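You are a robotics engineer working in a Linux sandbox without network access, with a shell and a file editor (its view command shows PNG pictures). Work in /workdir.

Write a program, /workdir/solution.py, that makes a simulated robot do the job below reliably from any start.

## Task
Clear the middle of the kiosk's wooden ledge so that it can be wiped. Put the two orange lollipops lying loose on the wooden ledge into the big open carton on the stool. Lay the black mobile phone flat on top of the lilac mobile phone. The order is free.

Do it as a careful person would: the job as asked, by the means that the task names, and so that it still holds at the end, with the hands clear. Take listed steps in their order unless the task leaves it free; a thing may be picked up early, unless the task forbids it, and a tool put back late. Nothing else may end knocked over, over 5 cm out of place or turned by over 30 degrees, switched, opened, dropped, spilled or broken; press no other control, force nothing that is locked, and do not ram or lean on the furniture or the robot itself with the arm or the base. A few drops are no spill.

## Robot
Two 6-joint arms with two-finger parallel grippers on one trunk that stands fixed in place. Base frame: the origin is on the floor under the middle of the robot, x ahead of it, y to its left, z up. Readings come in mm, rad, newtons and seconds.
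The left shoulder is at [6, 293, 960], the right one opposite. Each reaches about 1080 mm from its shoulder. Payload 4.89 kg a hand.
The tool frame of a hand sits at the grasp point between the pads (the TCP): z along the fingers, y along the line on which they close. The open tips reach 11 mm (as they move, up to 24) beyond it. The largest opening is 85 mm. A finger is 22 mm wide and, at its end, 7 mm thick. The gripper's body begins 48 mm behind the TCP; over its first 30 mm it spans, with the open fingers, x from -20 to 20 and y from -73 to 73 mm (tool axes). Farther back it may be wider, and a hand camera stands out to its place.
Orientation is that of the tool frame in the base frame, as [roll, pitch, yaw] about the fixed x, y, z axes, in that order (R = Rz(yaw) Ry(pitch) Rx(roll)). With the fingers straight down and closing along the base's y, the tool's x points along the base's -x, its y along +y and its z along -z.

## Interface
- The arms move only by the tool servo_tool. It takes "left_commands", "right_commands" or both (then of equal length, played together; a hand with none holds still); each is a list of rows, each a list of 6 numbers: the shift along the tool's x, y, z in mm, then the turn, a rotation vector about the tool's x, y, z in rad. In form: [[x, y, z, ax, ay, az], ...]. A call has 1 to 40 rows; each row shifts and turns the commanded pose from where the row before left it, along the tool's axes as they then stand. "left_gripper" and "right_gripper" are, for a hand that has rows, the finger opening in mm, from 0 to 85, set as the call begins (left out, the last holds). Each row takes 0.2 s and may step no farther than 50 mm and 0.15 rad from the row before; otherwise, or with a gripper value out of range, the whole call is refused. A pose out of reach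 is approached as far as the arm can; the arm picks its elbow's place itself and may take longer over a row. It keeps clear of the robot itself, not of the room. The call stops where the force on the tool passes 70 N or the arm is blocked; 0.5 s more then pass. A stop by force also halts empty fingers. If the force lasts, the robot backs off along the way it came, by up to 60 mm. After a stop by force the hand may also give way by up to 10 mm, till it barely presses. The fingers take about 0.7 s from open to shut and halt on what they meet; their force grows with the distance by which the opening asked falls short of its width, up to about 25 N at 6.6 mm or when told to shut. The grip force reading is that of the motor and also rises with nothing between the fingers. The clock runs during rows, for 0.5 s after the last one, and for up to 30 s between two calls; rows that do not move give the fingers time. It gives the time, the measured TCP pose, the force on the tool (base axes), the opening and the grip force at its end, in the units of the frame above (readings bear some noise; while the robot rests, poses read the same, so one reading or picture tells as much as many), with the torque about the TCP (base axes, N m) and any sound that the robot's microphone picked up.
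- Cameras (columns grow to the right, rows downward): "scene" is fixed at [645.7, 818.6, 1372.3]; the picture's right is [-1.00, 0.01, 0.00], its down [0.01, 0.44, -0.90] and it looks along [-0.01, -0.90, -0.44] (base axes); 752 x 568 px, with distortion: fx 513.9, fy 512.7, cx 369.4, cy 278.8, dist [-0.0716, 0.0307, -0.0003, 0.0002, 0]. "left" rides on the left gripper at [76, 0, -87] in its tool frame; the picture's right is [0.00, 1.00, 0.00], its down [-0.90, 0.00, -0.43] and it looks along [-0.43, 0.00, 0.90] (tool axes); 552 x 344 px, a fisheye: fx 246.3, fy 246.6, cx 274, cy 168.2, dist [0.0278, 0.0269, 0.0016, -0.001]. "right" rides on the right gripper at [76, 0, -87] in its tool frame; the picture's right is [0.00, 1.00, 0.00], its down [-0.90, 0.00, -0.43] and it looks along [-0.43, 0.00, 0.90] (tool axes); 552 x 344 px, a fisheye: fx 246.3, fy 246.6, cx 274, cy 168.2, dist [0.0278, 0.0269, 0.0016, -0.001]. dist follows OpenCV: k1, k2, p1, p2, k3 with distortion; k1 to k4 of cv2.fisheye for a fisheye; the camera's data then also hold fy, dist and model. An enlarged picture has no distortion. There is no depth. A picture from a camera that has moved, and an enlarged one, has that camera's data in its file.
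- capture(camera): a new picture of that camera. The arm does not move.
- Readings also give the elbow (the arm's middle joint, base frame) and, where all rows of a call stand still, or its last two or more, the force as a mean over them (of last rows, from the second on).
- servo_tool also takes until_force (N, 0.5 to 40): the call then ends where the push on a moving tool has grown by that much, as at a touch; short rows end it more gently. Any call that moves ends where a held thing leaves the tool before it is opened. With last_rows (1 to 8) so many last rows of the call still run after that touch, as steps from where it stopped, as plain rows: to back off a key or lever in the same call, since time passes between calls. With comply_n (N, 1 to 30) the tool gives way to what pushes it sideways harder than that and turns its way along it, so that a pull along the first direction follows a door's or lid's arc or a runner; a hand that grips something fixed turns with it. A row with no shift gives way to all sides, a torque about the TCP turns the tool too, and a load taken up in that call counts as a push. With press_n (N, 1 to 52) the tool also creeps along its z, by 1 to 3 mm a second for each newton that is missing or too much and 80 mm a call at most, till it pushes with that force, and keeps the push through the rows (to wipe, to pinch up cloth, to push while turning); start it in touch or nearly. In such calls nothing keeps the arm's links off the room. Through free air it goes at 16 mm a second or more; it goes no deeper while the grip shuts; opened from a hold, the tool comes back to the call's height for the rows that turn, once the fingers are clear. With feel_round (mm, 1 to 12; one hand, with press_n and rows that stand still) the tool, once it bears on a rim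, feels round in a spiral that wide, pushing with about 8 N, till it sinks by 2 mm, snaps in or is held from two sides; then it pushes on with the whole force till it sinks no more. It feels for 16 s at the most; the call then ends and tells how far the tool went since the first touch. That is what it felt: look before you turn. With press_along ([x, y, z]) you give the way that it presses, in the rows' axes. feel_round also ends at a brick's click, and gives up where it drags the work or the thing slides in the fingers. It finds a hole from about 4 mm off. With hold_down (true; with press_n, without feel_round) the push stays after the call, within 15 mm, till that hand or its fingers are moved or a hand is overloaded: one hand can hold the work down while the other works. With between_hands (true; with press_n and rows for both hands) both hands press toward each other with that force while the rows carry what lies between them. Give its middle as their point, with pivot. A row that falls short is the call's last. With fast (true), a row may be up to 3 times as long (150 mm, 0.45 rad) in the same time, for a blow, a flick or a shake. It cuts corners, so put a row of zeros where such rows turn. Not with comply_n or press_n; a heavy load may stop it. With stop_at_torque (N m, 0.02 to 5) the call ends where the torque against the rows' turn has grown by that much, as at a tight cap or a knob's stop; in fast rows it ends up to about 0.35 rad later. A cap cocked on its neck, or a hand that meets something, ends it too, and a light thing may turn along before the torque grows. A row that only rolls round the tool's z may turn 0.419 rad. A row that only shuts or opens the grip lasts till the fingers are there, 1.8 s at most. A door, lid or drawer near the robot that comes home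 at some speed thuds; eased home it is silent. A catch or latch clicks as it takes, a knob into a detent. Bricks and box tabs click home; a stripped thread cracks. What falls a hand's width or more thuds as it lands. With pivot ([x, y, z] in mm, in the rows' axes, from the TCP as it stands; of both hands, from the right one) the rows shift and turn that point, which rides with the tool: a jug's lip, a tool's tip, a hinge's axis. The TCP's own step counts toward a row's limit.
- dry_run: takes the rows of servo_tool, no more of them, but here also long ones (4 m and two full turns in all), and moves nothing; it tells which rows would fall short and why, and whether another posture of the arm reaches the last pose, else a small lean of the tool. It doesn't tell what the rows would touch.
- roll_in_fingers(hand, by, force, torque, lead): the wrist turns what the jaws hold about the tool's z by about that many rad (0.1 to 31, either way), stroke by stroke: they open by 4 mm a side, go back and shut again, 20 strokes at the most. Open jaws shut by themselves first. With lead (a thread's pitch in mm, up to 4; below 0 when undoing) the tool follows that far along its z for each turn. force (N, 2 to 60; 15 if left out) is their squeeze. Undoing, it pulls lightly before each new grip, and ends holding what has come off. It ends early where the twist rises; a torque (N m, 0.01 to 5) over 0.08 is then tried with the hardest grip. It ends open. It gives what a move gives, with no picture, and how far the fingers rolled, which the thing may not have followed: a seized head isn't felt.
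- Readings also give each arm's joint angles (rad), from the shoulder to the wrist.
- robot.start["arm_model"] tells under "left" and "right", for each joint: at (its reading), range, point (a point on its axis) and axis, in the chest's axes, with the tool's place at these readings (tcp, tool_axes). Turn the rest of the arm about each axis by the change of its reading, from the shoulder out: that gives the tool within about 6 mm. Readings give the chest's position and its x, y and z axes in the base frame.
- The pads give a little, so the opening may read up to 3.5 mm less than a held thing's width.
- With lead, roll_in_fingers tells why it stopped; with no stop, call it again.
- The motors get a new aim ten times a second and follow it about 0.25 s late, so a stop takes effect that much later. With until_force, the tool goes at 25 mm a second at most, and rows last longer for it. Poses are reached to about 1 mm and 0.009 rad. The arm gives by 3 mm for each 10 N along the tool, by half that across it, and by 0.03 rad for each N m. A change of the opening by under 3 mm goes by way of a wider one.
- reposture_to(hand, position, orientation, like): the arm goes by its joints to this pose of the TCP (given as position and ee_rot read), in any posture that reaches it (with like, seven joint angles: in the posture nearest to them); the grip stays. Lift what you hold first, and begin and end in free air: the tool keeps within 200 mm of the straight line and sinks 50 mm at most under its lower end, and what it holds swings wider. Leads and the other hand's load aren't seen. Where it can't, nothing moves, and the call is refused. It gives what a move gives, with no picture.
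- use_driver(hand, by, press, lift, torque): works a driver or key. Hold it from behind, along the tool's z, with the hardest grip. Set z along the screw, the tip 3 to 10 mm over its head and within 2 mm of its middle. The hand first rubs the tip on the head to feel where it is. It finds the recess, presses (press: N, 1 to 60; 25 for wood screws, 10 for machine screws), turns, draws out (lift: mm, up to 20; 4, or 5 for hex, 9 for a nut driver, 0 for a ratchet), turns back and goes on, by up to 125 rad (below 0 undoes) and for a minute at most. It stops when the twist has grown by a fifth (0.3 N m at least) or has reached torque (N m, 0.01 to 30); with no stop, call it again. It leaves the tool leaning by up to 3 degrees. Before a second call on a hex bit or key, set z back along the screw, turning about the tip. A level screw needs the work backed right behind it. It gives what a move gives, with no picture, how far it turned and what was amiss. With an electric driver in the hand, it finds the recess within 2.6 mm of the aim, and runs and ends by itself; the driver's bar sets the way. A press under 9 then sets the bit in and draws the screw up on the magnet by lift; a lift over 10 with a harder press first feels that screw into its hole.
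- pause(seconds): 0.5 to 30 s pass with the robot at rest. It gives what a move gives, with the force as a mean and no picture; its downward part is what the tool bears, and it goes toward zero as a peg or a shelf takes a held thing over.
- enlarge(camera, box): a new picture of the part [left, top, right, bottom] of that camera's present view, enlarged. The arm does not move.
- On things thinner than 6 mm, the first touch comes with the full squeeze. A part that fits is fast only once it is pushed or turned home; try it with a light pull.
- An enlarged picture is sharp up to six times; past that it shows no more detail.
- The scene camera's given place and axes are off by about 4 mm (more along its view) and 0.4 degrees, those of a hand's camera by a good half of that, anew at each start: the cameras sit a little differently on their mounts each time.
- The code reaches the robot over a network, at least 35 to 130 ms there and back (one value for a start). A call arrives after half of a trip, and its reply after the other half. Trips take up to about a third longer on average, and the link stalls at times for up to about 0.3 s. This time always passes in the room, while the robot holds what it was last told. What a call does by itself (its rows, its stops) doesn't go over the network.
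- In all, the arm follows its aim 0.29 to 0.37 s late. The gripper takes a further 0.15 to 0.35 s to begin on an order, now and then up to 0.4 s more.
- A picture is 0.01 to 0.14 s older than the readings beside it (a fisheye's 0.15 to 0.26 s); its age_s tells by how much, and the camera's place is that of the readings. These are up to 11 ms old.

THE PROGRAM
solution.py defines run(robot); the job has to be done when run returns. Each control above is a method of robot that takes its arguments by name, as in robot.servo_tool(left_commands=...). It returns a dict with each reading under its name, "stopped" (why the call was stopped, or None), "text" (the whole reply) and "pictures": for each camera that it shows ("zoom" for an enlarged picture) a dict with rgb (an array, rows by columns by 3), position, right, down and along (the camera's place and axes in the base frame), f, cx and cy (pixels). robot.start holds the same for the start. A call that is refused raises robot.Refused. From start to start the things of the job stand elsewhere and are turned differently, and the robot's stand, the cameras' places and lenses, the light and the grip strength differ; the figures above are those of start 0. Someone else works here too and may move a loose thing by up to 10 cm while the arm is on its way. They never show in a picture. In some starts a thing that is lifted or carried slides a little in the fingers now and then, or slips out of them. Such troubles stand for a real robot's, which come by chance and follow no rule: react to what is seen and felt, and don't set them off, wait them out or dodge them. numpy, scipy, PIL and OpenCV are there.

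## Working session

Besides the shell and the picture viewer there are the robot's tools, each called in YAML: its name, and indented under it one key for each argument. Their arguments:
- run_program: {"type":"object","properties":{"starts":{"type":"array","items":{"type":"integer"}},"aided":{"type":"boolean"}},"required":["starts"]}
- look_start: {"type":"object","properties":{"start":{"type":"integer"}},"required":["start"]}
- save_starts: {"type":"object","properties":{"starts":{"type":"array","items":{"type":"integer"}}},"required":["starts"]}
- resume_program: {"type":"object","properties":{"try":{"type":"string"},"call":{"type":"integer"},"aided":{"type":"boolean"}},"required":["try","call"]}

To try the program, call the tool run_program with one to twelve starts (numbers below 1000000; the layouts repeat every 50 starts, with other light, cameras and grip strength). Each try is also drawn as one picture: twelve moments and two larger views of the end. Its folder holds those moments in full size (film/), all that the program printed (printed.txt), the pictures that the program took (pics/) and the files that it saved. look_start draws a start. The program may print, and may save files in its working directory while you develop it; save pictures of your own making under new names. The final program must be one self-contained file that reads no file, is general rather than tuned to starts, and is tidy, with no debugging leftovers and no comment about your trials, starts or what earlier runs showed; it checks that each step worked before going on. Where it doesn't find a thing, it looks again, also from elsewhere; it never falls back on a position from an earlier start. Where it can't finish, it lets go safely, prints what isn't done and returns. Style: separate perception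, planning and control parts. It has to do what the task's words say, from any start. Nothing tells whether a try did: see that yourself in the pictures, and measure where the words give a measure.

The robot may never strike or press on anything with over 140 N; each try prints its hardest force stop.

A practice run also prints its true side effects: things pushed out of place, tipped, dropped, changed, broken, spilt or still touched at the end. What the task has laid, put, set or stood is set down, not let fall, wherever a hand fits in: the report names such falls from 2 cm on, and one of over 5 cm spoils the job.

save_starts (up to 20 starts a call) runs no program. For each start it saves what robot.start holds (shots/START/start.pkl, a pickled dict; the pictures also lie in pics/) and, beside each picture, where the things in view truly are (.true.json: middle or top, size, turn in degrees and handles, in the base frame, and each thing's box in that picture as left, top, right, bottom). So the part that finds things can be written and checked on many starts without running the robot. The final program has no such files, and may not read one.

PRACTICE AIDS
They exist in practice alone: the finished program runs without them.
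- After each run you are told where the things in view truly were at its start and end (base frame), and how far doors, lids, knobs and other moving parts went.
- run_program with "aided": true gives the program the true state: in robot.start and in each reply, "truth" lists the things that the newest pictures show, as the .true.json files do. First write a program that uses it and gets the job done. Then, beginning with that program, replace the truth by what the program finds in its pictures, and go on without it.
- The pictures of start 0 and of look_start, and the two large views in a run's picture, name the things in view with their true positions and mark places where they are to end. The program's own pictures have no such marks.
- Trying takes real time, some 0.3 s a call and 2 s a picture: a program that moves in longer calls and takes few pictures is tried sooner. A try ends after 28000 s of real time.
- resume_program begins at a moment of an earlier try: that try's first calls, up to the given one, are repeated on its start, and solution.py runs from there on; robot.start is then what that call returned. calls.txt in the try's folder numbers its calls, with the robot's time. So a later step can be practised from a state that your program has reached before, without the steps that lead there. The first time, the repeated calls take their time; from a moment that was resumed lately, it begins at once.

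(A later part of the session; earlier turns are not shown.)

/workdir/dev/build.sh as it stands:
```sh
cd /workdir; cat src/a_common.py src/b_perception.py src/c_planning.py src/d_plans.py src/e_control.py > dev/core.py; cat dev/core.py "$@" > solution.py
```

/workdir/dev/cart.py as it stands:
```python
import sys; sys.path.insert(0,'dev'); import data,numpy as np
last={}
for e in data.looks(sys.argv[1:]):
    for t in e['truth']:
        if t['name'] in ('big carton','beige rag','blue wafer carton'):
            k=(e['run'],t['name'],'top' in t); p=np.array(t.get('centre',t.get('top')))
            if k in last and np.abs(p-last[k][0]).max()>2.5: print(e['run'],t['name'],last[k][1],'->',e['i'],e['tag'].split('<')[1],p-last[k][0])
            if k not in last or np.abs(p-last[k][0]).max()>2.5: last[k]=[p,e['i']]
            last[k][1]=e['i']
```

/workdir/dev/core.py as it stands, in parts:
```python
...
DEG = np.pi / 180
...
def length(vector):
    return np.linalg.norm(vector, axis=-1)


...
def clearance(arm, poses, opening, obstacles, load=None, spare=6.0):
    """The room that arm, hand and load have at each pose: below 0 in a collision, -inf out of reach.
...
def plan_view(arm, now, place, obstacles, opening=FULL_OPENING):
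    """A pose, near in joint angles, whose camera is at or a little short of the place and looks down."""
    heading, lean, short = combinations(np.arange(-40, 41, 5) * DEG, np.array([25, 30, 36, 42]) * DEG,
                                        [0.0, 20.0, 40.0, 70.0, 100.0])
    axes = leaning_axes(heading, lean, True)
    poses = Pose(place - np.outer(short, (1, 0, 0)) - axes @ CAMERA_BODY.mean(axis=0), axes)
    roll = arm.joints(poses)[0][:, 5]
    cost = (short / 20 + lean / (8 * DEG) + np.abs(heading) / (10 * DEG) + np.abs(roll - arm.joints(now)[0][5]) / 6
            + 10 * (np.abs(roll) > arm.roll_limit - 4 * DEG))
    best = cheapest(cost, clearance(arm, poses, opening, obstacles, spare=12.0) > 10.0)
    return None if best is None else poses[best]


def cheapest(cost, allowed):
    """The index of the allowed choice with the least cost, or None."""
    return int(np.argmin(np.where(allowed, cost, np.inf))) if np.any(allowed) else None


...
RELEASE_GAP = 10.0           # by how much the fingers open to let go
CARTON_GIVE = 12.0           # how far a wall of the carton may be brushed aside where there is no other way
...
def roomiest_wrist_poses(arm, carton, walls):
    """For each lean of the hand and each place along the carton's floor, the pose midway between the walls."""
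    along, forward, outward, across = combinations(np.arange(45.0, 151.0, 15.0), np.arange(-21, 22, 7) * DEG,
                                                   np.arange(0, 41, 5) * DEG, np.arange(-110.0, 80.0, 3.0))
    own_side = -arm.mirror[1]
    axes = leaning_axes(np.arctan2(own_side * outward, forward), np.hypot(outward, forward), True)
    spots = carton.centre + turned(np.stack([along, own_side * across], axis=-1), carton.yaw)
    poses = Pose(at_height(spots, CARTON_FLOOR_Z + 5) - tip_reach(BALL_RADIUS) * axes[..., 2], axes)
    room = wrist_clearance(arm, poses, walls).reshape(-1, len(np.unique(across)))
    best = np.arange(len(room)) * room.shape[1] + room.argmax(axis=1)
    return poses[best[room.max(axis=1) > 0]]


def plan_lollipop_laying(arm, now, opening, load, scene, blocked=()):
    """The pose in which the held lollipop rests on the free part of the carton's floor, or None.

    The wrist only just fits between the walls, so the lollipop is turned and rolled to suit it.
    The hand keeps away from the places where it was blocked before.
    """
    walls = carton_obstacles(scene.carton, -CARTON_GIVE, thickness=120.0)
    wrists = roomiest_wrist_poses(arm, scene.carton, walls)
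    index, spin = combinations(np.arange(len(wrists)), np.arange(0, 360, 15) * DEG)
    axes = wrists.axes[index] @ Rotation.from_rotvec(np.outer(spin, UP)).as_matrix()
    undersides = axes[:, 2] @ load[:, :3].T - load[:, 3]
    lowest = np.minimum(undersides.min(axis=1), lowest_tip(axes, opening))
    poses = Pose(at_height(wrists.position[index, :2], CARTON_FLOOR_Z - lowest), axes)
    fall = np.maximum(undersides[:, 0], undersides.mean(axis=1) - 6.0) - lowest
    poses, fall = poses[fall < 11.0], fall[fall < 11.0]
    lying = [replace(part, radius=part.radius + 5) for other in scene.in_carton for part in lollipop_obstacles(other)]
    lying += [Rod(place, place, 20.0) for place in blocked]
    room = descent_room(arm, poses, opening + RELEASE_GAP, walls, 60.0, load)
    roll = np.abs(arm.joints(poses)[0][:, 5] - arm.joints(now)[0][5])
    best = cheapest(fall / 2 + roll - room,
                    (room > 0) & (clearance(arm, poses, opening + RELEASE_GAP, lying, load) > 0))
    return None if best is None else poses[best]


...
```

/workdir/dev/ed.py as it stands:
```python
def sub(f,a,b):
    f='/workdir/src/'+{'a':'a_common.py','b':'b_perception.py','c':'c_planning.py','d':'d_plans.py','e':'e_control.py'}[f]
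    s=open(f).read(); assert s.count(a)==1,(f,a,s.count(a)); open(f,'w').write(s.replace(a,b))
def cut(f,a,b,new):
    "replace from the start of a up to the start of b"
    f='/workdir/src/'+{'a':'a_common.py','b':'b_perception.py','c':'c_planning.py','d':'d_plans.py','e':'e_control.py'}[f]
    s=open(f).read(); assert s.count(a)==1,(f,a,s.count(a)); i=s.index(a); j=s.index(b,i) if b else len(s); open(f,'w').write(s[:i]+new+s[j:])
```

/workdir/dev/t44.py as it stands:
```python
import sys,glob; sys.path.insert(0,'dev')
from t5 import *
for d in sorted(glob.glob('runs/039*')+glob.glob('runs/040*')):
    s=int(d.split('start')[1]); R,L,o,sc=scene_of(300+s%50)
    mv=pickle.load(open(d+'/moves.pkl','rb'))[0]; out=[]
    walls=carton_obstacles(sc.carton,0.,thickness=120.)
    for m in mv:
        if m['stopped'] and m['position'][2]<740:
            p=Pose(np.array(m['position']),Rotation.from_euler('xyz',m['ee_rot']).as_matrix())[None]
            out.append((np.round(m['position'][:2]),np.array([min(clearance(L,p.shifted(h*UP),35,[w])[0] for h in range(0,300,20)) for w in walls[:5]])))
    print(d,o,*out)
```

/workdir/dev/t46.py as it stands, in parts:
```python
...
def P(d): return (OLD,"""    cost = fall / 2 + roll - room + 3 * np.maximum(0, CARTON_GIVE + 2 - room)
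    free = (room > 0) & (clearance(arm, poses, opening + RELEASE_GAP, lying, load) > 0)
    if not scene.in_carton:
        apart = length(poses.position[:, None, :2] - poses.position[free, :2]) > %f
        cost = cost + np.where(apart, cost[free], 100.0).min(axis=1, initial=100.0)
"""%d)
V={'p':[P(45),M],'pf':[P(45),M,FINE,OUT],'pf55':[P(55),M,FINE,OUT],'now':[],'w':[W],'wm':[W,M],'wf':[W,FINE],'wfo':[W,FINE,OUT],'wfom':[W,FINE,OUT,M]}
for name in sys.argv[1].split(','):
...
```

```bash
cd /workdir && python3 - <<'E'
s=open('dev/t46.py').read()
s=s.replace('initial=100.0)\n"""','initial=100.0)\n    best = cheapest(cost, free)\n"""')
open('dev/t46.py','w').write(s)
E
python3 dev/t46.py now,p,pf,pf55 039_start256 039_start265 036_start320 036_start362 039_start259 040_start400
```

```text
now
   039_start256  | [ 91.4 -25.6] yaw72 ball0 end1 room -0.3 t0.6 | [119.3 -78.1] yaw47 ball7 end0 room -4.6 t0.6
   039_start265  | [ 91.4 -25.6] yaw73 ball0 end1 room -0.3 t0.6 | [119.3 -78.1] yaw47 ball7 end0 room -4.6 t0.5
   036_start320  | [ 91.4 -25.6] yaw72 ball0 end1 room -0.3 t0.5 | [119.3 -78.1] yaw47 ball7 end0 room -4.6 t0.6
   036_start362  | [ 91.4 -25.6] yaw72 ball-0 end1 room -0.3 t0.6 | [104.3 -75.1] yaw60 ball3 end0 room -1.8 t0.6
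   039_start259  | [ 91.8 -41.6] yaw105 ball0 end0 room 4.9 t0.6 | [133.9 -50.2] yaw33 ball4 end4 room 0.2 t0.6
   040_start400  | [103.6 -28.1] yaw53 ball0 end0 room 2.2 t0.6 | [104.3 -72.1] yaw31 ball1 end3 room 1.4 t0.7
p
   039_start256  | [ 77.2 -66.6] yaw129 ball5 end0 room 1.6 t0.6 | [ 91.4 -25.6] yaw81 ball4 end14 room -1.7 t0.6
   039_start265  | [ 91.4 -25.6] yaw73 ball0 end1 room -0.3 t0.6 | [118.6 -34.1] yaw21 ball8 end0 room -3.8 t0.6
   036_start320  | [ 77.2 -66.6] yaw129 ball5 end0 room 1.6 t0.6 | [ 91.4 -25.6] yaw82 ball4 end14 room -1.8 t0.5
   036_start362  | [ 91.4 -25.6] yaw72 ball-0 end1 room -0.3 t0.6 | [ 77.2 -66.6] yaw124 ball1 end3 room -0.1 t0.6
   039_start259  | [91.1 -0.5] yaw56 ball1 end0 room 4.2 t0.8 | [119.3 -69.1] yaw162 ball8 end0 room 4.4 t0.7
   040_start400  | [ 76.4 -22.6] yaw127 ball0 end6 room 2.7 t0.7 | [104.3 -72.1] yaw31 ball1 end3 room 1.4 t0.7
pf
   039_start256  | [ 77.7 -71.3] yaw121 ball6 end0 room 0.6 t2.3 | [ 87.  -32.9] yaw72 ball4 end8 room -0.4 t1.4
   039_start265  | [76.6 -8.2] yaw126 ball0 end12 room -0.1 t2.2 | [ 87.4 -57.5] yaw53 ball11 end0 room 0.1 t1.6
   036_start320  | [ 77.4 -57.5] yaw128 ball2 end0 room 1.3 t2.3 | [ 96.8 -22.1] yaw69 ball5 end12 room -1.7 t1.4
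   036_start362  | [76.6 -8.2] yaw126 ball0 end12 room -0.1 t2.1 | [ 85.8 -60.2] yaw36 ball11 end0 room 1.5 t1.6
   039_start259  | [87.9  8.4] yaw65 ball0 end2 room 2.1 t2.6 | [105.6 -43.4] yaw62 ball4 end9 room 3.8 t1.4
   040_start400  | [ 93.3 -10.7] yaw40 ball2 end0 room 3.1 t2.0 | [ 94.4 -73.7] yaw31 ball1 end2 room 2.1 t1.4
pf55
   039_start256  | [ 76.8 -19.1] yaw128 ball0 end8 room 1.4 t2.2 | [103.9 -52.2] yaw161 ball11 end0 room -0.5 t1.5
   039_start265  | [76.6 -8.2] yaw126 ball0 end12 room -0.1 t2.2 | [ 87.4 -57.5] yaw53 ball11 end0 room 0.1 t1.3
   036_start320  | [ 76.8 -19.1] yaw128 ball0 end9 room 1.4 t2.1 | [105.8 -63.2] yaw52 ball8 end0 room -1.5 t1.3
   036_start362  | [ 77.7 -71.3] yaw122 ball6 end0 room 0.6 t1.9 | [ 95.4 -35.6] yaw31 ball8 end0 room 0.2 t1.4
   039_start259  | [87.9  8.4] yaw65 ball0 end2 room 2.1 t2.3 | [105.6 -43.4] yaw62 ball4 end9 room 3.8 t1.4
   040_start400  | [93.1  0.2] yaw41 ball0 end1 room 1.9 t1.9 | [ 94.4 -73.7] yaw31 ball1 end2 room 2.1 t1.4
```

```bash
cd /workdir && cp -r src dev/src_before_pair && python3 - <<'E'
import sys; sys.path.insert(0,'dev')
from ed import *
sub('d','''np.arange(45.0, 151.0, 15.0), np.arange(-21, 22, 7) * DEG,
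                                                   np.arange(0, 41, 5) * DEG, np.arange(-110.0, 80.0, 3.0))''','''np.arange(55.0, 146.0, 10.0), np.arange(-20, 21, 4) * DEG,
                                                   np.arange(0, 41, 3) * DEG, np.arange(-100.0, 80.0, 3.0))''')
sub('d','part.radius + 5','part.radius + 2')
cut('d','    best = cheapest(fall / 2 + roll - room,','    return None if best is None','''    cost = fall / 2 + roll - room + 3 * np.maximum(0.0, CARTON_GIVE + 2 - room)
    free = (room > 0) & (clearance(arm, poses, opening + RELEASE_GAP, lying, load) > 0)
    if scene.lollipops:                      # leave a good place for the next one
        spare = np.flatnonzero(free)[np.argsort(cost[free])[:300]]
        apart = length(poses.position[:, None] - poses.position[spare]) > 48.0
        cost = cost + np.where(apart, cost[spare], np.inf).min(axis=1, initial=100.0)
    best = cheapest(cost, free)
''')
E
sh dev/build.sh dev/harness.py; awk 'length>120{print FILENAME": "FNR": "length}' dev/core.py
```

```text
(no output)
```

run_program:
  starts: [256,265,406,412,420,428,401,405]
  aided: true

```text
start 256: the program ran to its end; ended at 257 s after 114 calls; force stops 0; side effects: none; picture: runs/042_start256/film.png
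truly, at the start (base frame, mm): lollipop middle [984.0, 141.0, 939.0], turned -15.0 degrees; big carton top [684.0, 36.0, 684.0], turned -80.0 degrees; lollipop middle [965.0, 98.0, 939.0], turned -30.0 degrees; mobile phone middle [993.0, -88.0, 934.0], turned -179.0 degrees; mobile phone middle [995.0, -245.0, 934.0], turned -90.0 degrees
truly, at the end (base frame, mm): lollipop middle [666.0, 4.0, 694.0], turned 132.0 degrees; big carton top [687.0, 32.0, 684.0], turned -81.0 degrees; lollipop middle [702.0, 51.0, 694.0], turned 69.0 degrees; mobile phone middle [997.0, -239.0, 943.0], turned 90.0 degrees; mobile phone middle [995.0, -245.0, 934.0], turned -90.0 degrees
truly, parts that move: brass door key turns from -35 (shut) to 100 (open) degrees: -0 at the start, -0 to -0 on the way, -0 at the end; steel door key turns from -35 (shut) to 100 (open) degrees: 0 at the start, 0 to 0 on the way, 0 at the end
Done: the middle of the ledge is clear.

start 265: the program ran to its end; ended at 260 s after 115 calls; force stops 0; side effects: none; picture: runs/042_start265/film.png
truly, at the start (base frame, mm): lollipop middle [984.0, 141.0, 939.0], turned -15.0 degrees; big carton top [684.0, 36.0, 684.0], turned -80.0 degrees; lollipop middle [965.0, 97.0, 939.0], turned -30.0 degrees; mobile phone middle [972.0, -102.0, 934.0], turned -3.0 degrees; mobile phone middle [995.0, -245.0, 934.0], turned -90.0 degrees; left carton flap middle [280.0, 950.0, 1035.0], turned to 112.1 degrees (shut 0.0, open 200.0); right carton flap middle [520.0, 950.0, 1035.0], turned to 112.1 degrees (shut 0.0, open 200.0)
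truly, at the end (base frame, mm): lollipop middle [649.0, 63.0, 694.0], turned 134.0 degrees; mobile phone middle [996.0, -241.0, 943.0], turned -90.0 degrees; mobile phone middle [995.0, -245.0, 934.0], turned -90.0 degrees
truly, parts that move: left carton flap turns from 0 (shut) to 200 (open) degrees: 112.1 at the start, 112.1 to 112.1 on the way, 112.1 at the end; right carton flap turns from 0 (shut) to 200 (open) degrees: 112.1 at the start, 112.1 to 112.1 on the way, 112.1 at the end; brass door key turns from -35 (shut) to 100 (open) degrees: -0 at the start, -0 to -0 on the way, -0 at the end; steel door key turns from -35 (shut) to 100 (open) degrees: 0 at the start, 0 to 0 on the way, 0 at the end
Done: the middle of the ledge is clear.

start 406: the program ran to its end; ended at 282 s after 130 calls; force stops 0; side effects: none; picture: runs/042_start406/film.png
truly, at the start (base frame, mm): lollipop middle [984.0, 141.0, 939.0], turned -15.0 degrees; big carton top [684.0, 36.0, 684.0], turned -80.0 degrees; lollipop middle [965.0, 98.0, 939.0], turned -30.0 degrees; mobile phone middle [993.0, -88.0, 934.0], turned -179.0 degrees; mobile phone middle [995.0, -245.0, 934.0], turned -90.0 degrees
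truly, at the end (base frame, mm): lollipop middle [664.0, -5.0, 694.0], turned 127.0 degrees; mobile phone middle [996.0, -236.0, 943.0], turned 90.0 degrees; mobile phone middle [995.0, -245.0, 934.0], turned -90.0 degrees
truly, parts that move: brass door key turns from -35 (shut) to 100 (open) degrees: -0 at the start, -0 to -0 on the way, -0 at the end; steel door key turns from -35 (shut) to 100 (open) degrees: 0 at the start, 0 to 0 on the way, 0 at the end
Setback: the thing is no longer where it was seen
Done: the middle of the ledge is clear.

start 412: the program ran to its end; ended at 242 s after 112 calls; force stops 0; side effects: none; picture: runs/042_start412/film.png
truly, at the start (base frame, mm): lollipop middle [984.0, 141.0, 939.0], turned -15.0 degrees; big carton top [684.0, 36.0, 684.0], turned -80.0 degrees; lollipop middle [965.0, 98.0, 939.0], turned -30.0 degrees; mobile phone middle [994.0, -72.0, 934.0], turned -149.0 degrees; mobile phone middle [995.0, -245.0, 934.0], turned -90.0 degrees; beige rag middle [752.0, 229.0, 923.0], its own corners [[676.0, 265.0, 807.0], [665.0, 183.0, 904.0], [824.0, 199.0, 879.0], [839.0, 250.0, 844.0]], 24% lying open
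truly, at the end (base frame, mm): lollipop middle [694.0, 79.0, 694.0], turned 57.0 degrees; lollipop middle [690.0, 42.0, 698.0], turned 78.0 degrees; mobile phone middle [997.0, -245.0, 943.0], turned -96.0 degrees; mobile phone middle [995.0, -245.0, 934.0], turned -90.0 degrees
truly, parts that move: brass door key turns from -35 (shut) to 100 (open) degrees: -0 at the start, -0 to -0 on the way, -0 at the end; steel door key turns from -35 (shut) to 100 (open) degrees: 0 at the start, 0 to 0 on the way, 0 at the end
Done: the middle of the ledge is clear.

start 420: the program ran to its end; ended at 219 s after 106 calls; force stops 0; side effects: none; picture: runs/042_start420/film.png
truly, at the start (base frame, mm): lollipop middle [984.0, 141.0, 939.0], turned -15.0 degrees; big carton top [684.0, 36.0, 684.0], turned -80.0 degrees; lollipop middle [965.0, 97.0, 939.0], turned -30.0 degrees; mobile phone middle [998.0, -89.0, 934.0], turned 87.0 degrees; mobile phone middle [995.0, -245.0, 934.0], turned -90.0 degrees
truly, at the end (base frame, mm): lollipop middle [667.0, 0.0, 694.0], turned 126.0 degrees; lollipop middle [691.0, 54.0, 694.0], turned 90.0 degrees; mobile phone middle [996.0, -244.0, 943.0], turned 86.0 degrees; mobile phone middle [995.0, -245.0, 934.0], turned -90.0 degrees
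truly, parts that move: brass door key turns from -35 (shut) to 100 (open) degrees: -0 at the start, -0 to -0 on the way, -0 at the end; steel door key turns from -35 (shut) to 100 (open) degrees: 0 at the start, 0 to 0 on the way, 0 at the end
Setback: a finger came down on something
Done: the middle of the ledge is clear.

start 428: the program ran to its end; ended at 232 s after 110 calls; force stops 0; side effects: none; picture: runs/042_start428/film.png
truly, at the start (base frame, mm): lollipop middle [984.0, 141.0, 939.0], turned -15.0 degrees; big carton top [684.0, 36.0, 684.0], turned -80.0 degrees; lollipop middle [965.0, 97.0, 939.0], turned -30.0 degrees; mobile phone middle [982.0, -62.0, 934.0], turned 163.0 degrees; mobile phone middle [995.0, -245.0, 934.0], turned -90.0 degrees
truly, at the end (base frame, mm): lollipop middle [664.0, 9.0, 694.0], turned 132.0 degrees; lollipop middle [706.0, 54.0, 694.0], turned 67.0 degrees; mobile phone middle [996.0, -245.0, 943.0], turned 88.0 degrees; mobile phone middle [995.0, -245.0, 934.0], turned -90.0 degrees
truly, parts that move: brass door key turns from -35 (shut) to 100 (open) degrees: -0 at the start, -0 to -0 on the way, -0 at the end; steel door key turns from -35 (shut) to 100 (open) degrees: 0 at the start, 0 to 0 on the way, 0 at the end
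Done: the middle of the ledge is clear.

start 401: the program ran to its end; ended at 272 s after 128 calls; force stops 0; side effects: none; picture: runs/042_start401/film.png
truly, at the start (base frame, mm): lollipop middle [984.0, 191.0, 939.0], turned -15.0 degrees; big carton top [684.0, 86.0, 684.0], turned -80.0 degrees; lollipop middle [965.0, 147.0, 939.0], turned -30.0 degrees; mobile phone middle [1036.0, -33.0, 934.0], turned 6.0 degrees; mobile phone middle [995.0, -195.0, 934.0], turned -90.0 degrees
truly, at the end (base frame, mm): lollipop middle [660.0, 91.0, 694.0], turned 131.0 degrees; mobile phone middle [1001.0, -182.0, 943.0], turned -87.0 degrees; mobile phone middle [995.0, -195.0, 934.0], turned -90.0 degrees; beige rag middle [752.0, 279.0, 923.0], its own corners [[676.0, 315.0, 807.0], [665.0, 233.0, 904.0], [824.0, 249.0, 879.0], [840.0, 299.0, 844.0]], 24% lying open
truly, parts that move: brass door key turns from -35 (shut) to 100 (open) degrees: -0 at the start, -0 to -0 on the way, -0 at the end; steel door key turns from -35 (shut) to 100 (open) degrees: 0 at the start, 0 to 0 on the way, 0 at the end
Done: the middle of the ledge is clear.

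start 405: the program ran to its end; ended at 228 s after 110 calls; force stops 0; side effects: none; picture: runs/042_start405/film.png
truly, at the start (base frame, mm): lollipop middle [884.0, 141.0, 939.0], turned -15.0 degrees; big carton top [584.0, 36.0, 684.0], turned -80.0 degrees; lollipop middle [865.0, 97.0, 939.0], turned -30.0 degrees; mobile phone middle [918.0, -103.0, 934.0], turned 175.0 degrees; mobile phone middle [895.0, -245.0, 934.0], turned -90.0 degrees; right carton flap middle [420.0, 950.0, 1035.0], turned to 112.1 degrees (shut 0.0, open 200.0); left carton flap middle [180.0, 950.0, 1035.0], turned to 112.1 degrees (shut 0.0, open 200.0)
truly, at the end (base frame, mm): mobile phone middle [895.0, -246.0, 943.0], turned 90.0 degrees; mobile phone middle [895.0, -245.0, 934.0], turned -90.0 degrees; wrapped bonbon middle [846.0, -456.0, 1305.0], turned 90.0 degrees; wrapped bonbon middle [846.0, -439.0, 1192.0], turned -95.0 degrees; lollipop middle [887.0, 413.0, 1251.0], turned 3.0 degrees; lollipop middle [881.0, 420.0, 1238.0], turned -35.0 degrees; wrapped bonbon middle [853.0, -480.0, 1283.0], turned -54.0 degrees; wrapped bonbon middle [844.0, -519.0, 1279.0], turned -90.0 degrees; wrapped bonbon middle [848.0, -490.0, 1193.0], turned -87.0 degrees; wrapped bonbon middle [865.0, -445.0, 1283.0], turned 0.0 degrees; wrapped bonbon middle [850.0, -477.0, 1166.0], turned 101.0 degrees; wrapped bonbon middle [861.0, -429.0, 1166.0], turned 179.0 degrees; lollipop middle [889.0, 498.0, 1237.0], turned 0.0 degrees; lollipop middle [882.0, 531.0, 1263.0], turned 18.0 degrees; lollipop middle [879.0, 402.0, 1145.0], turned 16.0 degrees; lollipop middle [907.0, 414.0, 1224.0], turned 25.0 degrees
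truly, parts that move: right carton flap turns from 0 (shut) to 200 (open) degrees: 112.1 at the start, 112.1 to 112.1 on the way, 112.1 at the end; left carton flap turns from 0 (shut) to 200 (open) degrees: 112.1 at the start, 112.1 to 112.1 on the way, 112.1 at the end; brass door key turns from -35 (shut) to 100 (open) degrees: -0 at the start, -0 to -0 on the way, -0 at the end; steel door key turns from -35 (shut) to 100 (open) degrees: 0 at the start, 0 to 0 on the way, 0 at the end
Done: the middle of the ledge is clear.
```

```bash
cd /workdir && python3 dev/cart.py '042*'; echo; python3 dev/cart.py '038*' '036*'; sed -i "s#glob.glob('runs/039\*')+glob.glob('runs/040\*')#glob.glob('runs/'+sys.argv[1])#" dev/t44.py; python3 dev/t44.py '042*' | sed 's/array//g'; for s in 256 265 406 412 420 428; do echo $s $(grep -h "_carton (" runs/042_start$s/trace.txt | tr -d '\n'); done; grep -B8 -A8 "came down" runs/042_start420/trace.txt | cut -c1-230; grep -n "lol" runs/042_start412/trace.txt | grep LOOK | sed -n 6,13p | cut -c1-250
```

```text
042_start256 big carton 11 -> 12 survey_carton [ 3. -4.  0.]
042_start256 beige rag 11 -> 12 survey_carton [ 6. -6. -1.]
042_start256 big carton 11 -> 12 survey_carton [ 4. -3.  0.]
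042_start265 big carton 6 -> 7 survey_carton [ 2. -3.  0.]
042_start265 beige rag 6 -> 7 survey_carton [ 4. -3.  0.]
042_start428 beige rag 11 -> 12 survey_carton [ 3. -3. -1.]

runs/042_start256 [50.  0.] (([684., -24.]), ([ 6.7, 25. ,  0.7,  5.7,  4.7])) (([696.,  15.]), ([-1.8, 25. , -2.3, -1.1, -1.3]))
runs/042_start265 [50.  0.] (([674.,  24.]), ([ 8.1, 25. , -1.5,  4.6,  8.6])) (([710., -13.]), ([-0.9, 25. , -2.8, -1.4,  1.8]))
runs/042_start401 [50. 50.] (([688.,  61.]), ([11.1, 25. ,  9.1,  6.6,  3.5])) (([730.,  33.]), ([ 4. , 25. ,  5.4,  0.8,  5.3]))
runs/042_start405 [-50.   0.] (([608., -24.]), ([25. , 25. ,  5.8,  5.6,  4.7])) (([602.,  13.]), ([25. , 25. ,  3.1,  6.7,  8.2]))
runs/042_start406 [50.  0.] (([687., -36.]), ([ 5.8, 25. ,  1.7,  5.2,  3.4])) (([708., -11.]), ([ 0.3, 25. , -0.9, -2. ,  1.5]))
runs/042_start412 [50.  0.] (([682.,  39.]), ([ 4.6, 25. ,  1.1, -1.4,  3.1])) (([689.,   2.]), ([ 2.3, 25. , -0.6,  0.1,  2.8]))
runs/042_start420 [50.  0.] (([684., -31.]), ([ 7.5, 25. ,  6.5,  2.8,  0.3])) (([695.,  13.]), ([ 5. , 25. , -0.9, -2.1,  7.2]))
runs/042_start428 [50.  0.] (([683., -22.]), ([ 7.3, 25. ,  2.3,  5.1,  3.6])) (([698.,  15.]), ([-1.8, 25. , -0.9, -2. , -3. ]))
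256 find_carton (598,20,9.6) refit_carton (598,20,9.6) refit_carton (598,20,9.6) refit_carton (601,17,8.7)
265 find_carton (596,20,9.7) refit_carton (596,20,9.7) refit_carton (598,18,9.2) refit_carton (598,18,9.2)
406 find_carton (596,20,10) refit_carton (596,20,10) refit_carton (596,19,10) refit_carton (597,18,9.7)
412 find_carton (596,23,9.9) refit_carton (596,22,9.9) refit_carton (597,21,9.7) refit_carton (597,21,9.7)
420 find_carton (597,23,9.5) refit_carton (596,23,9.5) refit_carton (597,23,9.5) refit_carton (597,22,9.2)
428 find_carton (599,21,9.7) refit_carton (598,21,9.8) refit_carton (598,21,9.8) refit_carton (600,19,9.2)
    find_lollipops []
    find_lilac_phone (996,-244,-0.1,930)
    find_black_phone (999,-88,-3.4,930)
  #74 t167.4 right rows6 {} [995.7, -87.4, 994.7] w 85.3 gf 0.1 F [-0.1, -0.1, 0.6]  []
 LOOK 15 come_down<take<carry_phone [('lol', 667, 0, 694, 126, 46), ('lol', 691, 54, 694, 90, 8), ('mob', 998, -89, 934, 87, 0), ('mob', 995, -245, 934, -90, 0)]
    shows_phone True
  #77 t169.9 right rows3 {} [995.5, -88.6, 963.0] w 85.3 gf 0.0 F [0.5, -0.3, 0.1]  []
  #78 t171.9 right rows9 {'until_force': 4.0} [994.3, -88.3, 953.6] w 85.3 gf 0.3 F [-0.3, 0.4, 0.6] row 7 (right hand): the force on the tool changed by as muc []
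Setback: a finger came down on something
  #79 t173.4 right rows4 {} [994.4, -89.4, 983.2] w 85.3 gf 0.1 F [0.2, -0.3, 0.7]  []
  #80 t175.3 right rows6 {} [919.3, -153.4, 1068.8] w 85.3 gf 0.1 F [0.1, 0.3, -0.1]  []
 LOOK 16 views_from<survey_ledge<phone_step [('lol', 667, 0, 694, 126, 46), ('lol', 691, 54, 694, 90, 8), ('mob', 975, -158, 934, 85, 0), ('mob', 995, -245, 934, -90, 0)]
    find_lollipops []
    find_lilac_phone (996,-245,-0.1,930)
    find_black_phone (976,-157,-5.6,930)
  #83 t183.6 right rows26 {} [972.3, -155.5, 995.5] w 85.3 gf 0.1 F [0.4, -0.2, 0.3]  []
 LOOK 17 come_down<take<carry_phone [('lol', 667, 0, 694, 126, 46), ('lol', 691, 54, 694, 90, 8), ('mob', 975, -158, 934, 85, 0), ('mob', 995, -245, 934, -90, 0)]
23: LOOK 5 come_down<take<take_lollipop [('lol', 984, 141, 939, -15, 8), ('lol', 965, 98, 939, -30, 8), ('mob', 994, -72, 934, -149, 0), ('mob', 995, -245, 934, -90, 0)]
28: LOOK 6 lay_lollipop<lollipop_step<persist [('lol', 696, 78, 1040, 57, 42), ('lol', 965, 98, 939, -30, 8), ('mob', 994, -72, 934, -149, 0), ('mob', 995, -245, 934, -90, 0), ('lol', 813, -80, 694, -168, 8)]
38: LOOK 7 views_from<survey_carton<lollipop_step [('lol', 697, 79, 694, 58, 46), ('lol', 965, 98, 939, -30, 8), ('mob', 994, -72, 934, -149, 0), ('mob', 995, -245, 934, -90, 0)]
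42: LOOK 8 views_from<survey_ledge<lollipop_step [('lol', 697, 79, 694, 58, 46), ('lol', 965, 98, 939, -30, 8), ('mob', 994, -72, 934, -149, 0), ('mob', 995, -245, 934, -90, 0)]
48: LOOK 9 come_down<take<take_lollipop [('lol', 697, 79, 694, 58, 46), ('lol', 965, 98, 939, -30, 8), ('mob', 994, -72, 934, -149, 0), ('mob', 995, -245, 934, -90, 0)]
52: LOOK 10 come_down<take<take_lollipop [('lol', 697, 79, 694, 58, 46), ('lol', 965, 98, 939, -30, 8), ('mob', 994, -72, 934, -149, 0), ('mob', 995, -245, 934, -90, 0)]
57: LOOK 11 lay_lollipop<lollipop_step<persist [('lol', 697, 79, 694, 58, 46), ('lol', 698, 40, 1047, 72, 14), ('mob', 994, -72, 934, -149, 0), ('mob', 995, -245, 934, -90, 0), ('lol', 813, -81, 694, -168, 8)]
67: LOOK 12 views_from<survey_carton<lollipop_step [('lol', 694, 79, 694, 57, 46), ('lol', 690, 42, 698, 78, 2), ('mob', 994, -72, 934, -149, 0), ('mob', 995, -245, 934, -90, 0)]
```

```bash
cd /workdir && sh dev/build.sh && python3 -c "import ast;ast.parse(open('solution.py').read())" && wc -l solution.py && grep -n -i -E "truth|pickle|open\(|trial|debug|earlier run|start [0-9]|print\(" solution.py; md5sum solution.py; cp solution.py dev/final_v1.py
```

```text
1673 solution.py
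1653:                print(f"Setback: {trouble}")
1673:    print("Not done: " + "; ".join(undone) if undone else "Done: the middle of the ledge is clear.")
5fcacbc8b11719c8b4aba32c9a36525b  solution.py
```

run_program:
  starts: [30,31,32,33,34,35,36,37,38,39]

```text
start 30: the program ran to its end; ended at 236 s after 116 calls; force stops 0; side effects: none; picture: runs/043_start30/film.png
truly, at the start (base frame, mm): lollipop middle [934.0, 141.0, 939.0], turned -15.0 degrees; big carton top [634.0, 36.0, 684.0], turned -80.0 degrees; lollipop middle [915.0, 97.0, 939.0], turned -30.0 degrees; mobile phone middle [937.0, -106.0, 934.0], turned -2.0 degrees; mobile phone middle [945.0, -245.0, 934.0], turned -90.0 degrees; wrapped bonbon middle [896.0, -439.0, 1192.0], turned -95.0 degrees; wrapped bonbon middle [896.0, -456.0, 1305.0], turned 90.0 degrees
truly, at the end (base frame, mm): lollipop middle [664.0, 62.0, 694.0], turned 43.0 degrees; mobile phone middle [946.0, -245.0, 943.0], turned -90.0 degrees; mobile phone middle [945.0, -245.0, 934.0], turned -90.0 degrees; wrapped bonbon middle [896.0, -456.0, 1305.0], turned 90.0 degrees; wrapped bonbon middle [896.0, -439.0, 1192.0], turned -95.0 degrees; lollipop middle [937.0, 413.0, 1251.0], turned 3.0 degrees; lollipop middle [931.0, 420.0, 1238.0], turned -35.0 degrees; wrapped bonbon middle [903.0, -480.0, 1283.0], turned -54.0 degrees; wrapped bonbon middle [894.0, -519.0, 1279.0], turned -90.0 degrees; wrapped bonbon middle [898.0, -490.0, 1193.0], turned -87.0 degrees; beige rag middle [702.0, 229.0, 923.0], its own corners [[626.0, 265.0, 807.0], [615.0, 183.0, 904.0], [774.0, 199.0, 879.0], [789.0, 249.0, 844.0]], 24% lying open; wrapped bonbon middle [915.0, -445.0, 1283.0],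 turned 0.0 degrees; wrapped bonbon middle [900.0, -477.0, 1166.0], turned 101.0 degrees; wrapped bonbon middle [911.0, -429.0, 1166.0], turned 179.0 degrees; lollipop middle [932.0, 531.0, 1263.0], turned 18.0 degrees; lollipop middle [929.0, 402.0, 1145.0], turned 16.0 degrees
truly, parts that move: brass door key turns from -35 (shut) to 100 (open) degrees: -0 at the start, -0 to -0 on the way, -0 at the end; steel door key turns from -35 (shut) to 100 (open) degrees: 0 at the start, 0 to 0 on the way, 0 at the end
Setback: the thing is no longer where it was seen
Done: the middle of the ledge is clear.

start 31: the program ran to its end; ended at 267 s after 126 calls; force stops 0; side effects: none; picture: runs/043_start31/film.png
truly, at the start (base frame, mm): lollipop middle [984.0, 141.0, 939.0], turned -15.0 degrees; big carton top [684.0, 36.0, 684.0], turned -80.0 degrees; lollipop middle [965.0, 97.0, 939.0], turned -30.0 degrees; mobile phone middle [978.0, -43.0, 934.0], turned 10.0 degrees; mobile phone middle [995.0, -245.0, 934.0], turned -90.0 degrees
truly, at the end (base frame, mm): lollipop middle [662.0, 10.0, 694.0], turned 132.0 degrees; big carton top [686.0, 33.0, 684.0], turned -81.0 degrees; lollipop middle [702.0, 53.0, 694.0], turned 68.0 degrees; mobile phone middle [995.0, -236.0, 943.0], turned -90.0 degrees; mobile phone middle [995.0, -245.0, 934.0], turned -90.0 degrees
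truly, parts that move: brass door key turns from -35 (shut) to 100 (open) degrees: -0 at the start, -0 to -0 on the way, -0 at the end; steel door key turns from -35 (shut) to 100 (open) degrees: 0 at the start, 0 to 0 on the way, 0 at the end
Setback: the thing is no longer where it was seen
Done: the middle of the ledge is clear.

start 32: the program ran to its end; ended at 229 s after 110 calls; force stops 0; side effects: none; picture: runs/043_start32/film.png
truly, at the start (base frame, mm): lollipop middle [934.0, 141.0, 939.0], turned -15.0 degrees; big carton top [634.0, 36.0, 684.0], turned -80.0 degrees; lollipop middle [915.0, 98.0, 939.0], turned -30.0 degrees; mobile phone middle [915.0, -78.0, 934.0], turned -161.0 degrees; mobile phone middle [945.0, -245.0, 934.0], turned -90.0 degrees; beige rag middle [702.0, 229.0, 923.0], its own corners [[626.0, 265.0, 807.0], [615.0, 183.0, 904.0], [774.0, 199.0, 879.0], [789.0, 250.0, 844.0]], 24% lying open; lollipop middle [929.0, 402.0, 1145.0], turned 16.0 degrees; lollipop middle [937.0, 413.0, 1251.0], turned 3.0 degrees; big carton middle [542.0, 44.0, 836.0], turned -80.0 degrees; lollipop middle [931.0, 421.0, 1238.0], turned -35.0 degrees
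truly, at the end (base frame, mm): lollipop middle [664.0, 28.0, 694.0], turned 34.0 degrees; lollipop middle [645.0, -31.0, 694.0], turned 158.0 degrees; mobile phone middle [945.0, -245.0, 943.0], turned -94.0 degrees; mobile phone middle [945.0, -245.0, 934.0], turned -90.0 degrees; wrapped bonbon middle [896.0, -456.0, 1305.0], turned 90.0 degrees; wrapped bonbon middle [896.0, -439.0, 1192.0], turned -95.0 degrees; lollipop middle [937.0, 413.0, 1251.0], turned 3.0 degrees; lollipop middle [931.0, 421.0, 1238.0], turned -35.0 degrees; wrapped bonbon middle [903.0, -480.0, 1283.0], turned -54.0 degrees; wrapped bonbon middle [898.0, -490.0, 1193.0], turned -87.0 degrees; beige rag middle [702.0, 229.0, 923.0], its own corners [[626.0, 265.0, 807.0], [615.0, 183.0, 904.0], [774.0, 199.0, 879.0], [789.0, 250.0, 844.0]], 24% lying open; wrapped bonbon middle [915.0, -445.0, 1283.0], turned 0.0 degrees; wrapped bonbon middle [911.0, -429.0, 1166.0], turned 179.0 degrees; lollipop middle [932.0, 531.0, 1263.0], turned 18.0 degrees; lollipop middle [929.0, 402.0, 1145.0], turned 16.0 degrees; lollipop middle [956.0, 414.0, 1224.0], turned 25.0 degrees
truly, parts that move: brass door key turns from -35 (shut) to 100 (open) degrees: -0 at the start, -0 to -0 on the way, -0 at the end; steel door key turns from -35 (shut) to 100 (open) degrees: 0 at the start, 0 to 0 on the way, 0 at the end
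Done: the middle of the ledge is clear.

start 33: the program ran to its end; ended at 245 s after 123 calls; force stops 0; side effects: none; picture: runs/043_start33/film.png
truly, at the start (base frame, mm): lollipop middle [884.0, 141.0, 939.0], turned -15.0 degrees; big carton top [584.0, 36.0, 684.0], turned -80.0 degrees; lollipop middle [865.0, 98.0, 939.0], turned -30.0 degrees; mobile phone middle [877.0, -43.0, 934.0], turned 151.0 degrees; mobile phone middle [895.0, -245.0, 934.0], turned -90.0 degrees; beige rag middle [652.0, 229.0, 923.0], its own corners [[576.0, 265.0, 807.0], [565.0, 183.0, 904.0], [724.0, 199.0, 879.0], [739.0, 250.0, 844.0]], 24% lying open
truly, at the end (base frame, mm): mobile phone middle [896.0, -245.0, 943.0], turned 88.0 degrees; mobile phone middle [895.0, -245.0, 934.0], turned -90.0 degrees; wrapped bonbon middle [846.0, -456.0, 1305.0], turned 90.0 degrees; wrapped bonbon middle [846.0, -439.0, 1192.0], turned -95.0 degrees; lollipop middle [887.0, 413.0, 1251.0], turned 3.0 degrees; lollipop middle [881.0, 421.0, 1238.0], turned -35.0 degrees; wrapped bonbon middle [853.0, -480.0, 1283.0], turned -54.0 degrees; wrapped bonbon middle [844.0, -519.0, 1279.0], turned -90.0 degrees; wrapped bonbon middle [848.0, -490.0, 1193.0], turned -87.0 degrees; wrapped bonbon middle [865.0, -445.0, 1283.0], turned 0.0 degrees; lollipop middle [889.0, 498.0, 1237.0], turned 0.0 degrees; wrapped bonbon middle [861.0, -429.0, 1166.0], turned 179.0 degrees; lollipop middle [882.0, 531.0, 1263.0], turned 18.0 degrees; lollipop middle [879.0, 402.0, 1145.0], turned 16.0 degrees; lollipop middle [906.0, 414.0, 1224.0], turned 25.0 degrees; lollipop middle [885.0, 435.0, 1124.0], turned 22.0 degrees
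truly, parts that move: brass door key turns from -35 (shut) to 100 (open) degrees: -0 at the start, -0 to -0 on the way, -0 at the end; steel door key turns from -35 (shut) to 100 (open) degrees: 0 at the start, 0 to 0 on the way, 0 at the end
Setback: the held thing slipped out of the fingers
Setback: a finger came down on something
Done: the middle of the ledge is clear.

start 34: the program ran to its end; ended at 319 s after 142 calls; force stops 0; side effects: none; picture: runs/043_start34/film.png
truly, at the start (base frame, mm): lollipop middle [984.0, 141.0, 939.0], turned -15.0 degrees; big carton top [684.0, 36.0, 684.0], turned -80.0 degrees; lollipop middle [965.0, 98.0, 939.0], turned -30.0 degrees; mobile phone middle [1001.0, -36.0, 934.0], turned -131.0 degrees; mobile phone middle [994.0, -236.0, 934.0], turned 100.0 degrees
truly, at the end (base frame, mm): lollipop middle [663.0, 9.0, 694.0], turned 132.0 degrees; lollipop middle [703.0, 55.0, 694.0], turned 68.0 degrees; mobile phone middle [994.0, -232.0, 943.0], turned -80.0 degrees; mobile phone middle [994.0, -236.0, 934.0], turned 100.0 degrees
truly, parts that move: brass door key turns from -35 (shut) to 100 (open) degrees: -0 at the start, -0 to -0 on the way, -0 at the end; steel door key turns from -35 (shut) to 100 (open) degrees: 0 at the start, 0 to 0 on the way, 0 at the end
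Setback: the thing is no longer where it was seen
Done: the middle of the ledge is clear.

start 35: the program ran to its end; ended at 271 s after 128 calls; force stops 0; side effects: none; picture: runs/043_start35/film.png
truly, at the start (base frame, mm): lollipop middle [984.0, 191.0, 939.0], turned -15.0 degrees; big carton top [684.0, 86.0, 684.0], turned -80.0 degrees; lollipop middle [965.0, 147.0, 939.0], turned -30.0 degrees; mobile phone middle [1002.0, -28.0, 934.0], turned -7.0 degrees; mobile phone middle [995.0, -195.0, 934.0], turned -90.0 degrees
truly, at the end (base frame, mm): lollipop middle [675.0, 106.0, 694.0], turned 71.0 degrees; mobile phone middle [994.0, -195.0, 943.0], turned -93.0 degrees; mobile phone middle [995.0, -195.0, 934.0], turned -90.0 degrees; beige rag middle [752.0, 279.0, 923.0], its own corners [[676.0, 315.0, 807.0], [665.0, 233.0, 904.0], [824.0, 249.0, 879.0], [839.0, 299.0, 844.0]], 24% lying open
truly, parts that move: brass door key turns from -35 (shut) to 100 (open) degrees: -0 at the start, -0 to -0 on the way, -0 at the end; steel door key turns from -35 (shut) to 100 (open) degrees: 0 at the start, 0 to 0 on the way, 0 at the end
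Setback: the held thing slipped out of the fingers
Done: the middle of the ledge is clear.

start 36: the program ran to its end; ended at 191 s after 97 calls; force stops 0; side effects: none; picture: runs/043_start36/film.png
truly, at the start (base frame, mm): lollipop middle [934.0, 141.0, 939.0], turned -15.0 degrees; big carton top [634.0, 36.0, 684.0], turned -80.0 degrees; lollipop middle [915.0, 97.0, 939.0], turned -30.0 degrees; mobile phone middle [947.0, -116.0, 934.0], turned 117.0 degrees; mobile phone middle [945.0, -245.0, 934.0], turned -90.0 degrees
truly, at the end (base frame, mm): mobile phone middle [945.0, -245.0, 943.0], turned 90.0 degrees; mobile phone middle [945.0, -245.0, 934.0], turned -90.0 degrees; wrapped bonbon middle [896.0, -456.0, 1305.0], turned 90.0 degrees; wrapped bonbon middle [896.0, -439.0, 1192.0], turned -95.0 degrees; lollipop middle [937.0, 413.0, 1251.0], turned 3.0 degrees; lollipop middle [931.0, 420.0, 1238.0], turned -35.0 degrees; wrapped bonbon middle [903.0, -480.0, 1283.0], turned -54.0 degrees; wrapped bonbon middle [894.0, -519.0, 1279.0], turned -90.0 degrees; wrapped bonbon middle [898.0, -490.0, 1193.0], turned -87.0 degrees; wrapped bonbon middle [915.0, -445.0, 1283.0], turned 0.0 degrees; beige rag middle [702.0, 229.0, 923.0], its own corners [[626.0, 265.0, 807.0], [615.0, 183.0, 904.0], [774.0, 199.0, 879.0], [789.0, 249.0, 844.0]], 24% lying open; wrapped bonbon middle [900.0, -477.0, 1166.0], turned 101.0 degrees; lollipop middle [939.0, 498.0, 1237.0], turned 0.0 degrees; wrapped bonbon middle [911.0, -429.0, 1166.0], turned 179.0 degrees; lollipop middle [929.0, 402.0, 1145.0], turned 16.0 degrees; lollipop middle [957.0, 414.0, 1224.0], turned 25.0 degrees
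truly, parts that move: brass door key turns from -35 (shut) to 100 (open) degrees: -0 at the start, -0 to -0 on the way, -0 at the end; steel door key turns from -35 (shut) to 100 (open) degrees: 0 at the start, 0 to 0 on the way, 0 at the end
Done: the middle of the ledge is clear.

start 37: the program ran to its end; ended at 235 s after 115 calls; force stops 0; side effects: none; picture: runs/043_start37/film.png
truly, at the start (base frame, mm): lollipop middle [884.0, 141.0, 939.0], turned -15.0 degrees; big carton top [584.0, 36.0, 684.0], turned -80.0 degrees; lollipop middle [865.0, 97.0, 939.0], turned -30.0 degrees; mobile phone middle [880.0, -87.0, 934.0], turned 172.0 degrees; mobile phone middle [895.0, -245.0, 934.0], turned -90.0 degrees; beige rag middle [652.0, 229.0, 923.0], its own corners [[576.0, 265.0, 807.0], [565.0, 183.0, 904.0], [724.0, 199.0, 879.0], [739.0, 249.0, 844.0]], 24% lying open; big carton middle [492.0, 44.0, 836.0], turned -80.0 degrees
truly, at the end (base frame, mm): mobile phone middle [895.0, -247.0, 943.0], turned 90.0 degrees; mobile phone middle [895.0, -246.0, 934.0], turned -90.0 degrees; wrapped bonbon middle [846.0, -456.0, 1305.0], turned 90.0 degrees; wrapped bonbon middle [846.0, -439.0, 1192.0], turned -95.0 degrees; lollipop middle [887.0, 413.0, 1251.0], turned 3.0 degrees; lollipop middle [881.0, 420.0, 1238.0], turned -35.0 degrees; wrapped bonbon middle [853.0, -480.0, 1283.0], turned -54.0 degrees; wrapped bonbon middle [848.0, -490.0, 1193.0], turned -87.0 degrees; wrapped bonbon middle [865.0, -445.0, 1283.0], turned 0.0 degrees; wrapped bonbon middle [850.0, -477.0, 1166.0], turned 101.0 degrees; wrapped bonbon middle [861.0, -429.0, 1166.0], turned 179.0 degrees; lollipop middle [879.0, 402.0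, 1145.0], turned 16.0 degrees; lollipop middle [907.0, 414.0, 1224.0], turned 25.0 degrees; lollipop middle [885.0, 435.0, 1124.0], turned 22.0 degrees; wrapped bonbon middle [883.0, -448.0, 1189.0], turned 157.0 degrees; wrapped bonbon middle [884.0, -477.0, 1304.0], turned 25.0 degrees
truly, parts that move: brass door key turns from -35 (shut) to 100 (open) degrees: -0 at the start, -0 to -0 on the way, -0 at the end; steel door key turns from -35 (shut) to 100 (open) degrees: 0 at the start, 0 to 0 on the way, 0 at the end
Setback: the held thing slipped out of the fingers
Done: the middle of the ledge is clear.

start 38: the program ran to its end; ended at 238 s after 116 calls; force stops 0; side effects: none; picture: runs/043_start38/film.png
truly, at the start (base frame, mm): lollipop middle [984.0, 141.0, 939.0], turned -15.0 degrees; big carton top [684.0, 36.0, 684.0], turned -80.0 degrees; lollipop middle [965.0, 98.0, 939.0], turned -30.0 degrees; mobile phone middle [1002.0, -84.0, 934.0], turned 155.0 degrees; mobile phone middle [995.0, -245.0, 934.0], turned -90.0 degrees; beige rag middle [752.0, 229.0, 923.0], its own corners [[676.0, 265.0, 807.0], [665.0, 183.0, 904.0], [824.0, 199.0, 879.0], [839.0, 250.0, 844.0]], 24% lying open
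truly, at the end (base frame, mm): lollipop middle [660.0, 10.0, 694.0], turned 132.0 degrees; lollipop middle [709.0, -13.0, 694.0], turned 85.0 degrees; mobile phone middle [995.0, -245.0, 943.0], turned 91.0 degrees; mobile phone middle [995.0, -245.0, 934.0], turned -90.0 degrees
truly, parts that move: brass door key turns from -35 (shut) to 100 (open) degrees: -0 at the start, -0 to -0 on the way, -0 at the end; steel door key turns from -35 (shut) to 100 (open) degrees: 0 at the start, 0 to 0 on the way, 0 at the end
Setback: the thing is no longer where it was seen
Done: the middle of the ledge is clear.

start 39: the program ran to its end; ended at 198 s after 97 calls; force stops 0; side effects: none; picture: runs/043_start39/film.png
truly, at the start (base frame, mm): lollipop middle [884.0, 141.0, 939.0], turned -15.0 degrees; big carton top [584.0, 36.0, 684.0], turned -80.0 degrees; lollipop middle [865.0, 97.0, 939.0], turned -30.0 degrees; mobile phone middle [927.0, -59.0, 934.0], turned 168.0 degrees; mobile phone middle [895.0, -245.0, 934.0], turned -90.0 degrees; beige rag middle [652.0, 229.0, 923.0], its own corners [[576.0, 265.0, 807.0], [565.0, 183.0, 904.0], [724.0, 199.0, 879.0], [739.0, 249.0, 844.0]], 24% lying open
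truly, at the end (base frame, mm): mobile phone middle [895.0, -246.0, 943.0], turned 86.0 degrees; mobile phone middle [895.0, -245.0, 934.0], turned -90.0 degrees; wrapped bonbon middle [846.0, -456.0, 1305.0], turned 90.0 degrees; wrapped bonbon middle [846.0, -439.0, 1192.0], turned -95.0 degrees; lollipop middle [887.0, 413.0, 1251.0], turned 3.0 degrees; lollipop middle [881.0, 420.0, 1238.0], turned -35.0 degrees; wrapped bonbon middle [853.0, -480.0, 1283.0], turned -54.0 degrees; wrapped bonbon middle [844.0, -519.0, 1279.0], turned -90.0 degrees; wrapped bonbon middle [848.0, -490.0, 1193.0], turned -87.0 degrees; wrapped bonbon middle [865.0, -445.0, 1283.0], turned 0.0 degrees; wrapped bonbon middle [850.0, -477.0, 1166.0], turned 101.0 degrees; wrapped bonbon middle [861.0, -429.0, 1166.0], turned 179.0 degrees; lollipop middle [889.0, 498.0, 1237.0], turned 0.0 degrees; lollipop middle [879.0, 402.0, 1145.0], turned 16.0 degrees; lollipop middle [907.0, 414.0, 1224.0], turned 25.0 degrees; lollipop middle [885.0, 435.0, 1124.0], turned 22.0 degrees
truly, parts that move: brass door key turns from -35 (shut) to 100 (open) degrees: -0 at the start, -0 to -0 on the way, -0 at the end; steel door key turns from -35 (shut) to 100 (open) degrees: 0 at the start, 0 to 0 on the way, 0 at the end
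Done: the middle of the ledge is clear.
```

```bash
cd /workdir && ls runs/043_start33 runs/043_start33/pics | head -80; head -5 runs/043_start33/calls.txt | cut -c1-200; cat $(ls runs/043_start33/pics/*.json | tail -1) | head -c 600
```

```text
runs/043_start33:
calls.txt
film
film.png
pics
printed.txt
solution.py

runs/043_start33/pics:
000_left.json
000_left.png
000_right.json
000_right.png
000_scene.json
000_scene.png
005_left.json
005_left.png
009_left.json
009_left.png
012_left.json
012_left.png
016_left.json
016_left.png
021_left.json
021_left.png
026_left.json
026_left.png
033_left.json
033_left.png
047_left.json
047_left.png
051_left.json
051_left.png
056_left.json
056_left.png
061_left.json
061_left.png
069_left.json
069_left.png
083_left.json
083_left.png
086_left.json
086_left.png
092_right.json
092_right.png
095_right.json
095_right.png
100_right.json
100_right.png
112_right.json
112_right.png
115_right.json
115_right.png
122_right.json
122_right.png
126_right.json
126_right.png
130_right.json
130_right.png
138_right.json
138_right.png
148_right.json
148_right.png
1 2.7 s servo_tool
2 8.8 s servo_tool
3 9.9 s pause
4 9.9 s capture
5 13.8 s servo_tool
{"position": [853.2, -159.6, 1180.4], "right": [-0.0862, -0.9963, -0.0], "down": [-0.9963, 0.0862, 0.0056], "along": [-0.0056, 0.0005, -1.0], "f": 246.3, "cx": 274.0, "cy": 168.2, "fy": 246.6, "dist": [0.0278, 0.0269, 0.0016, -0.001], "model": "fisheye", "age_s": 0.204}
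```

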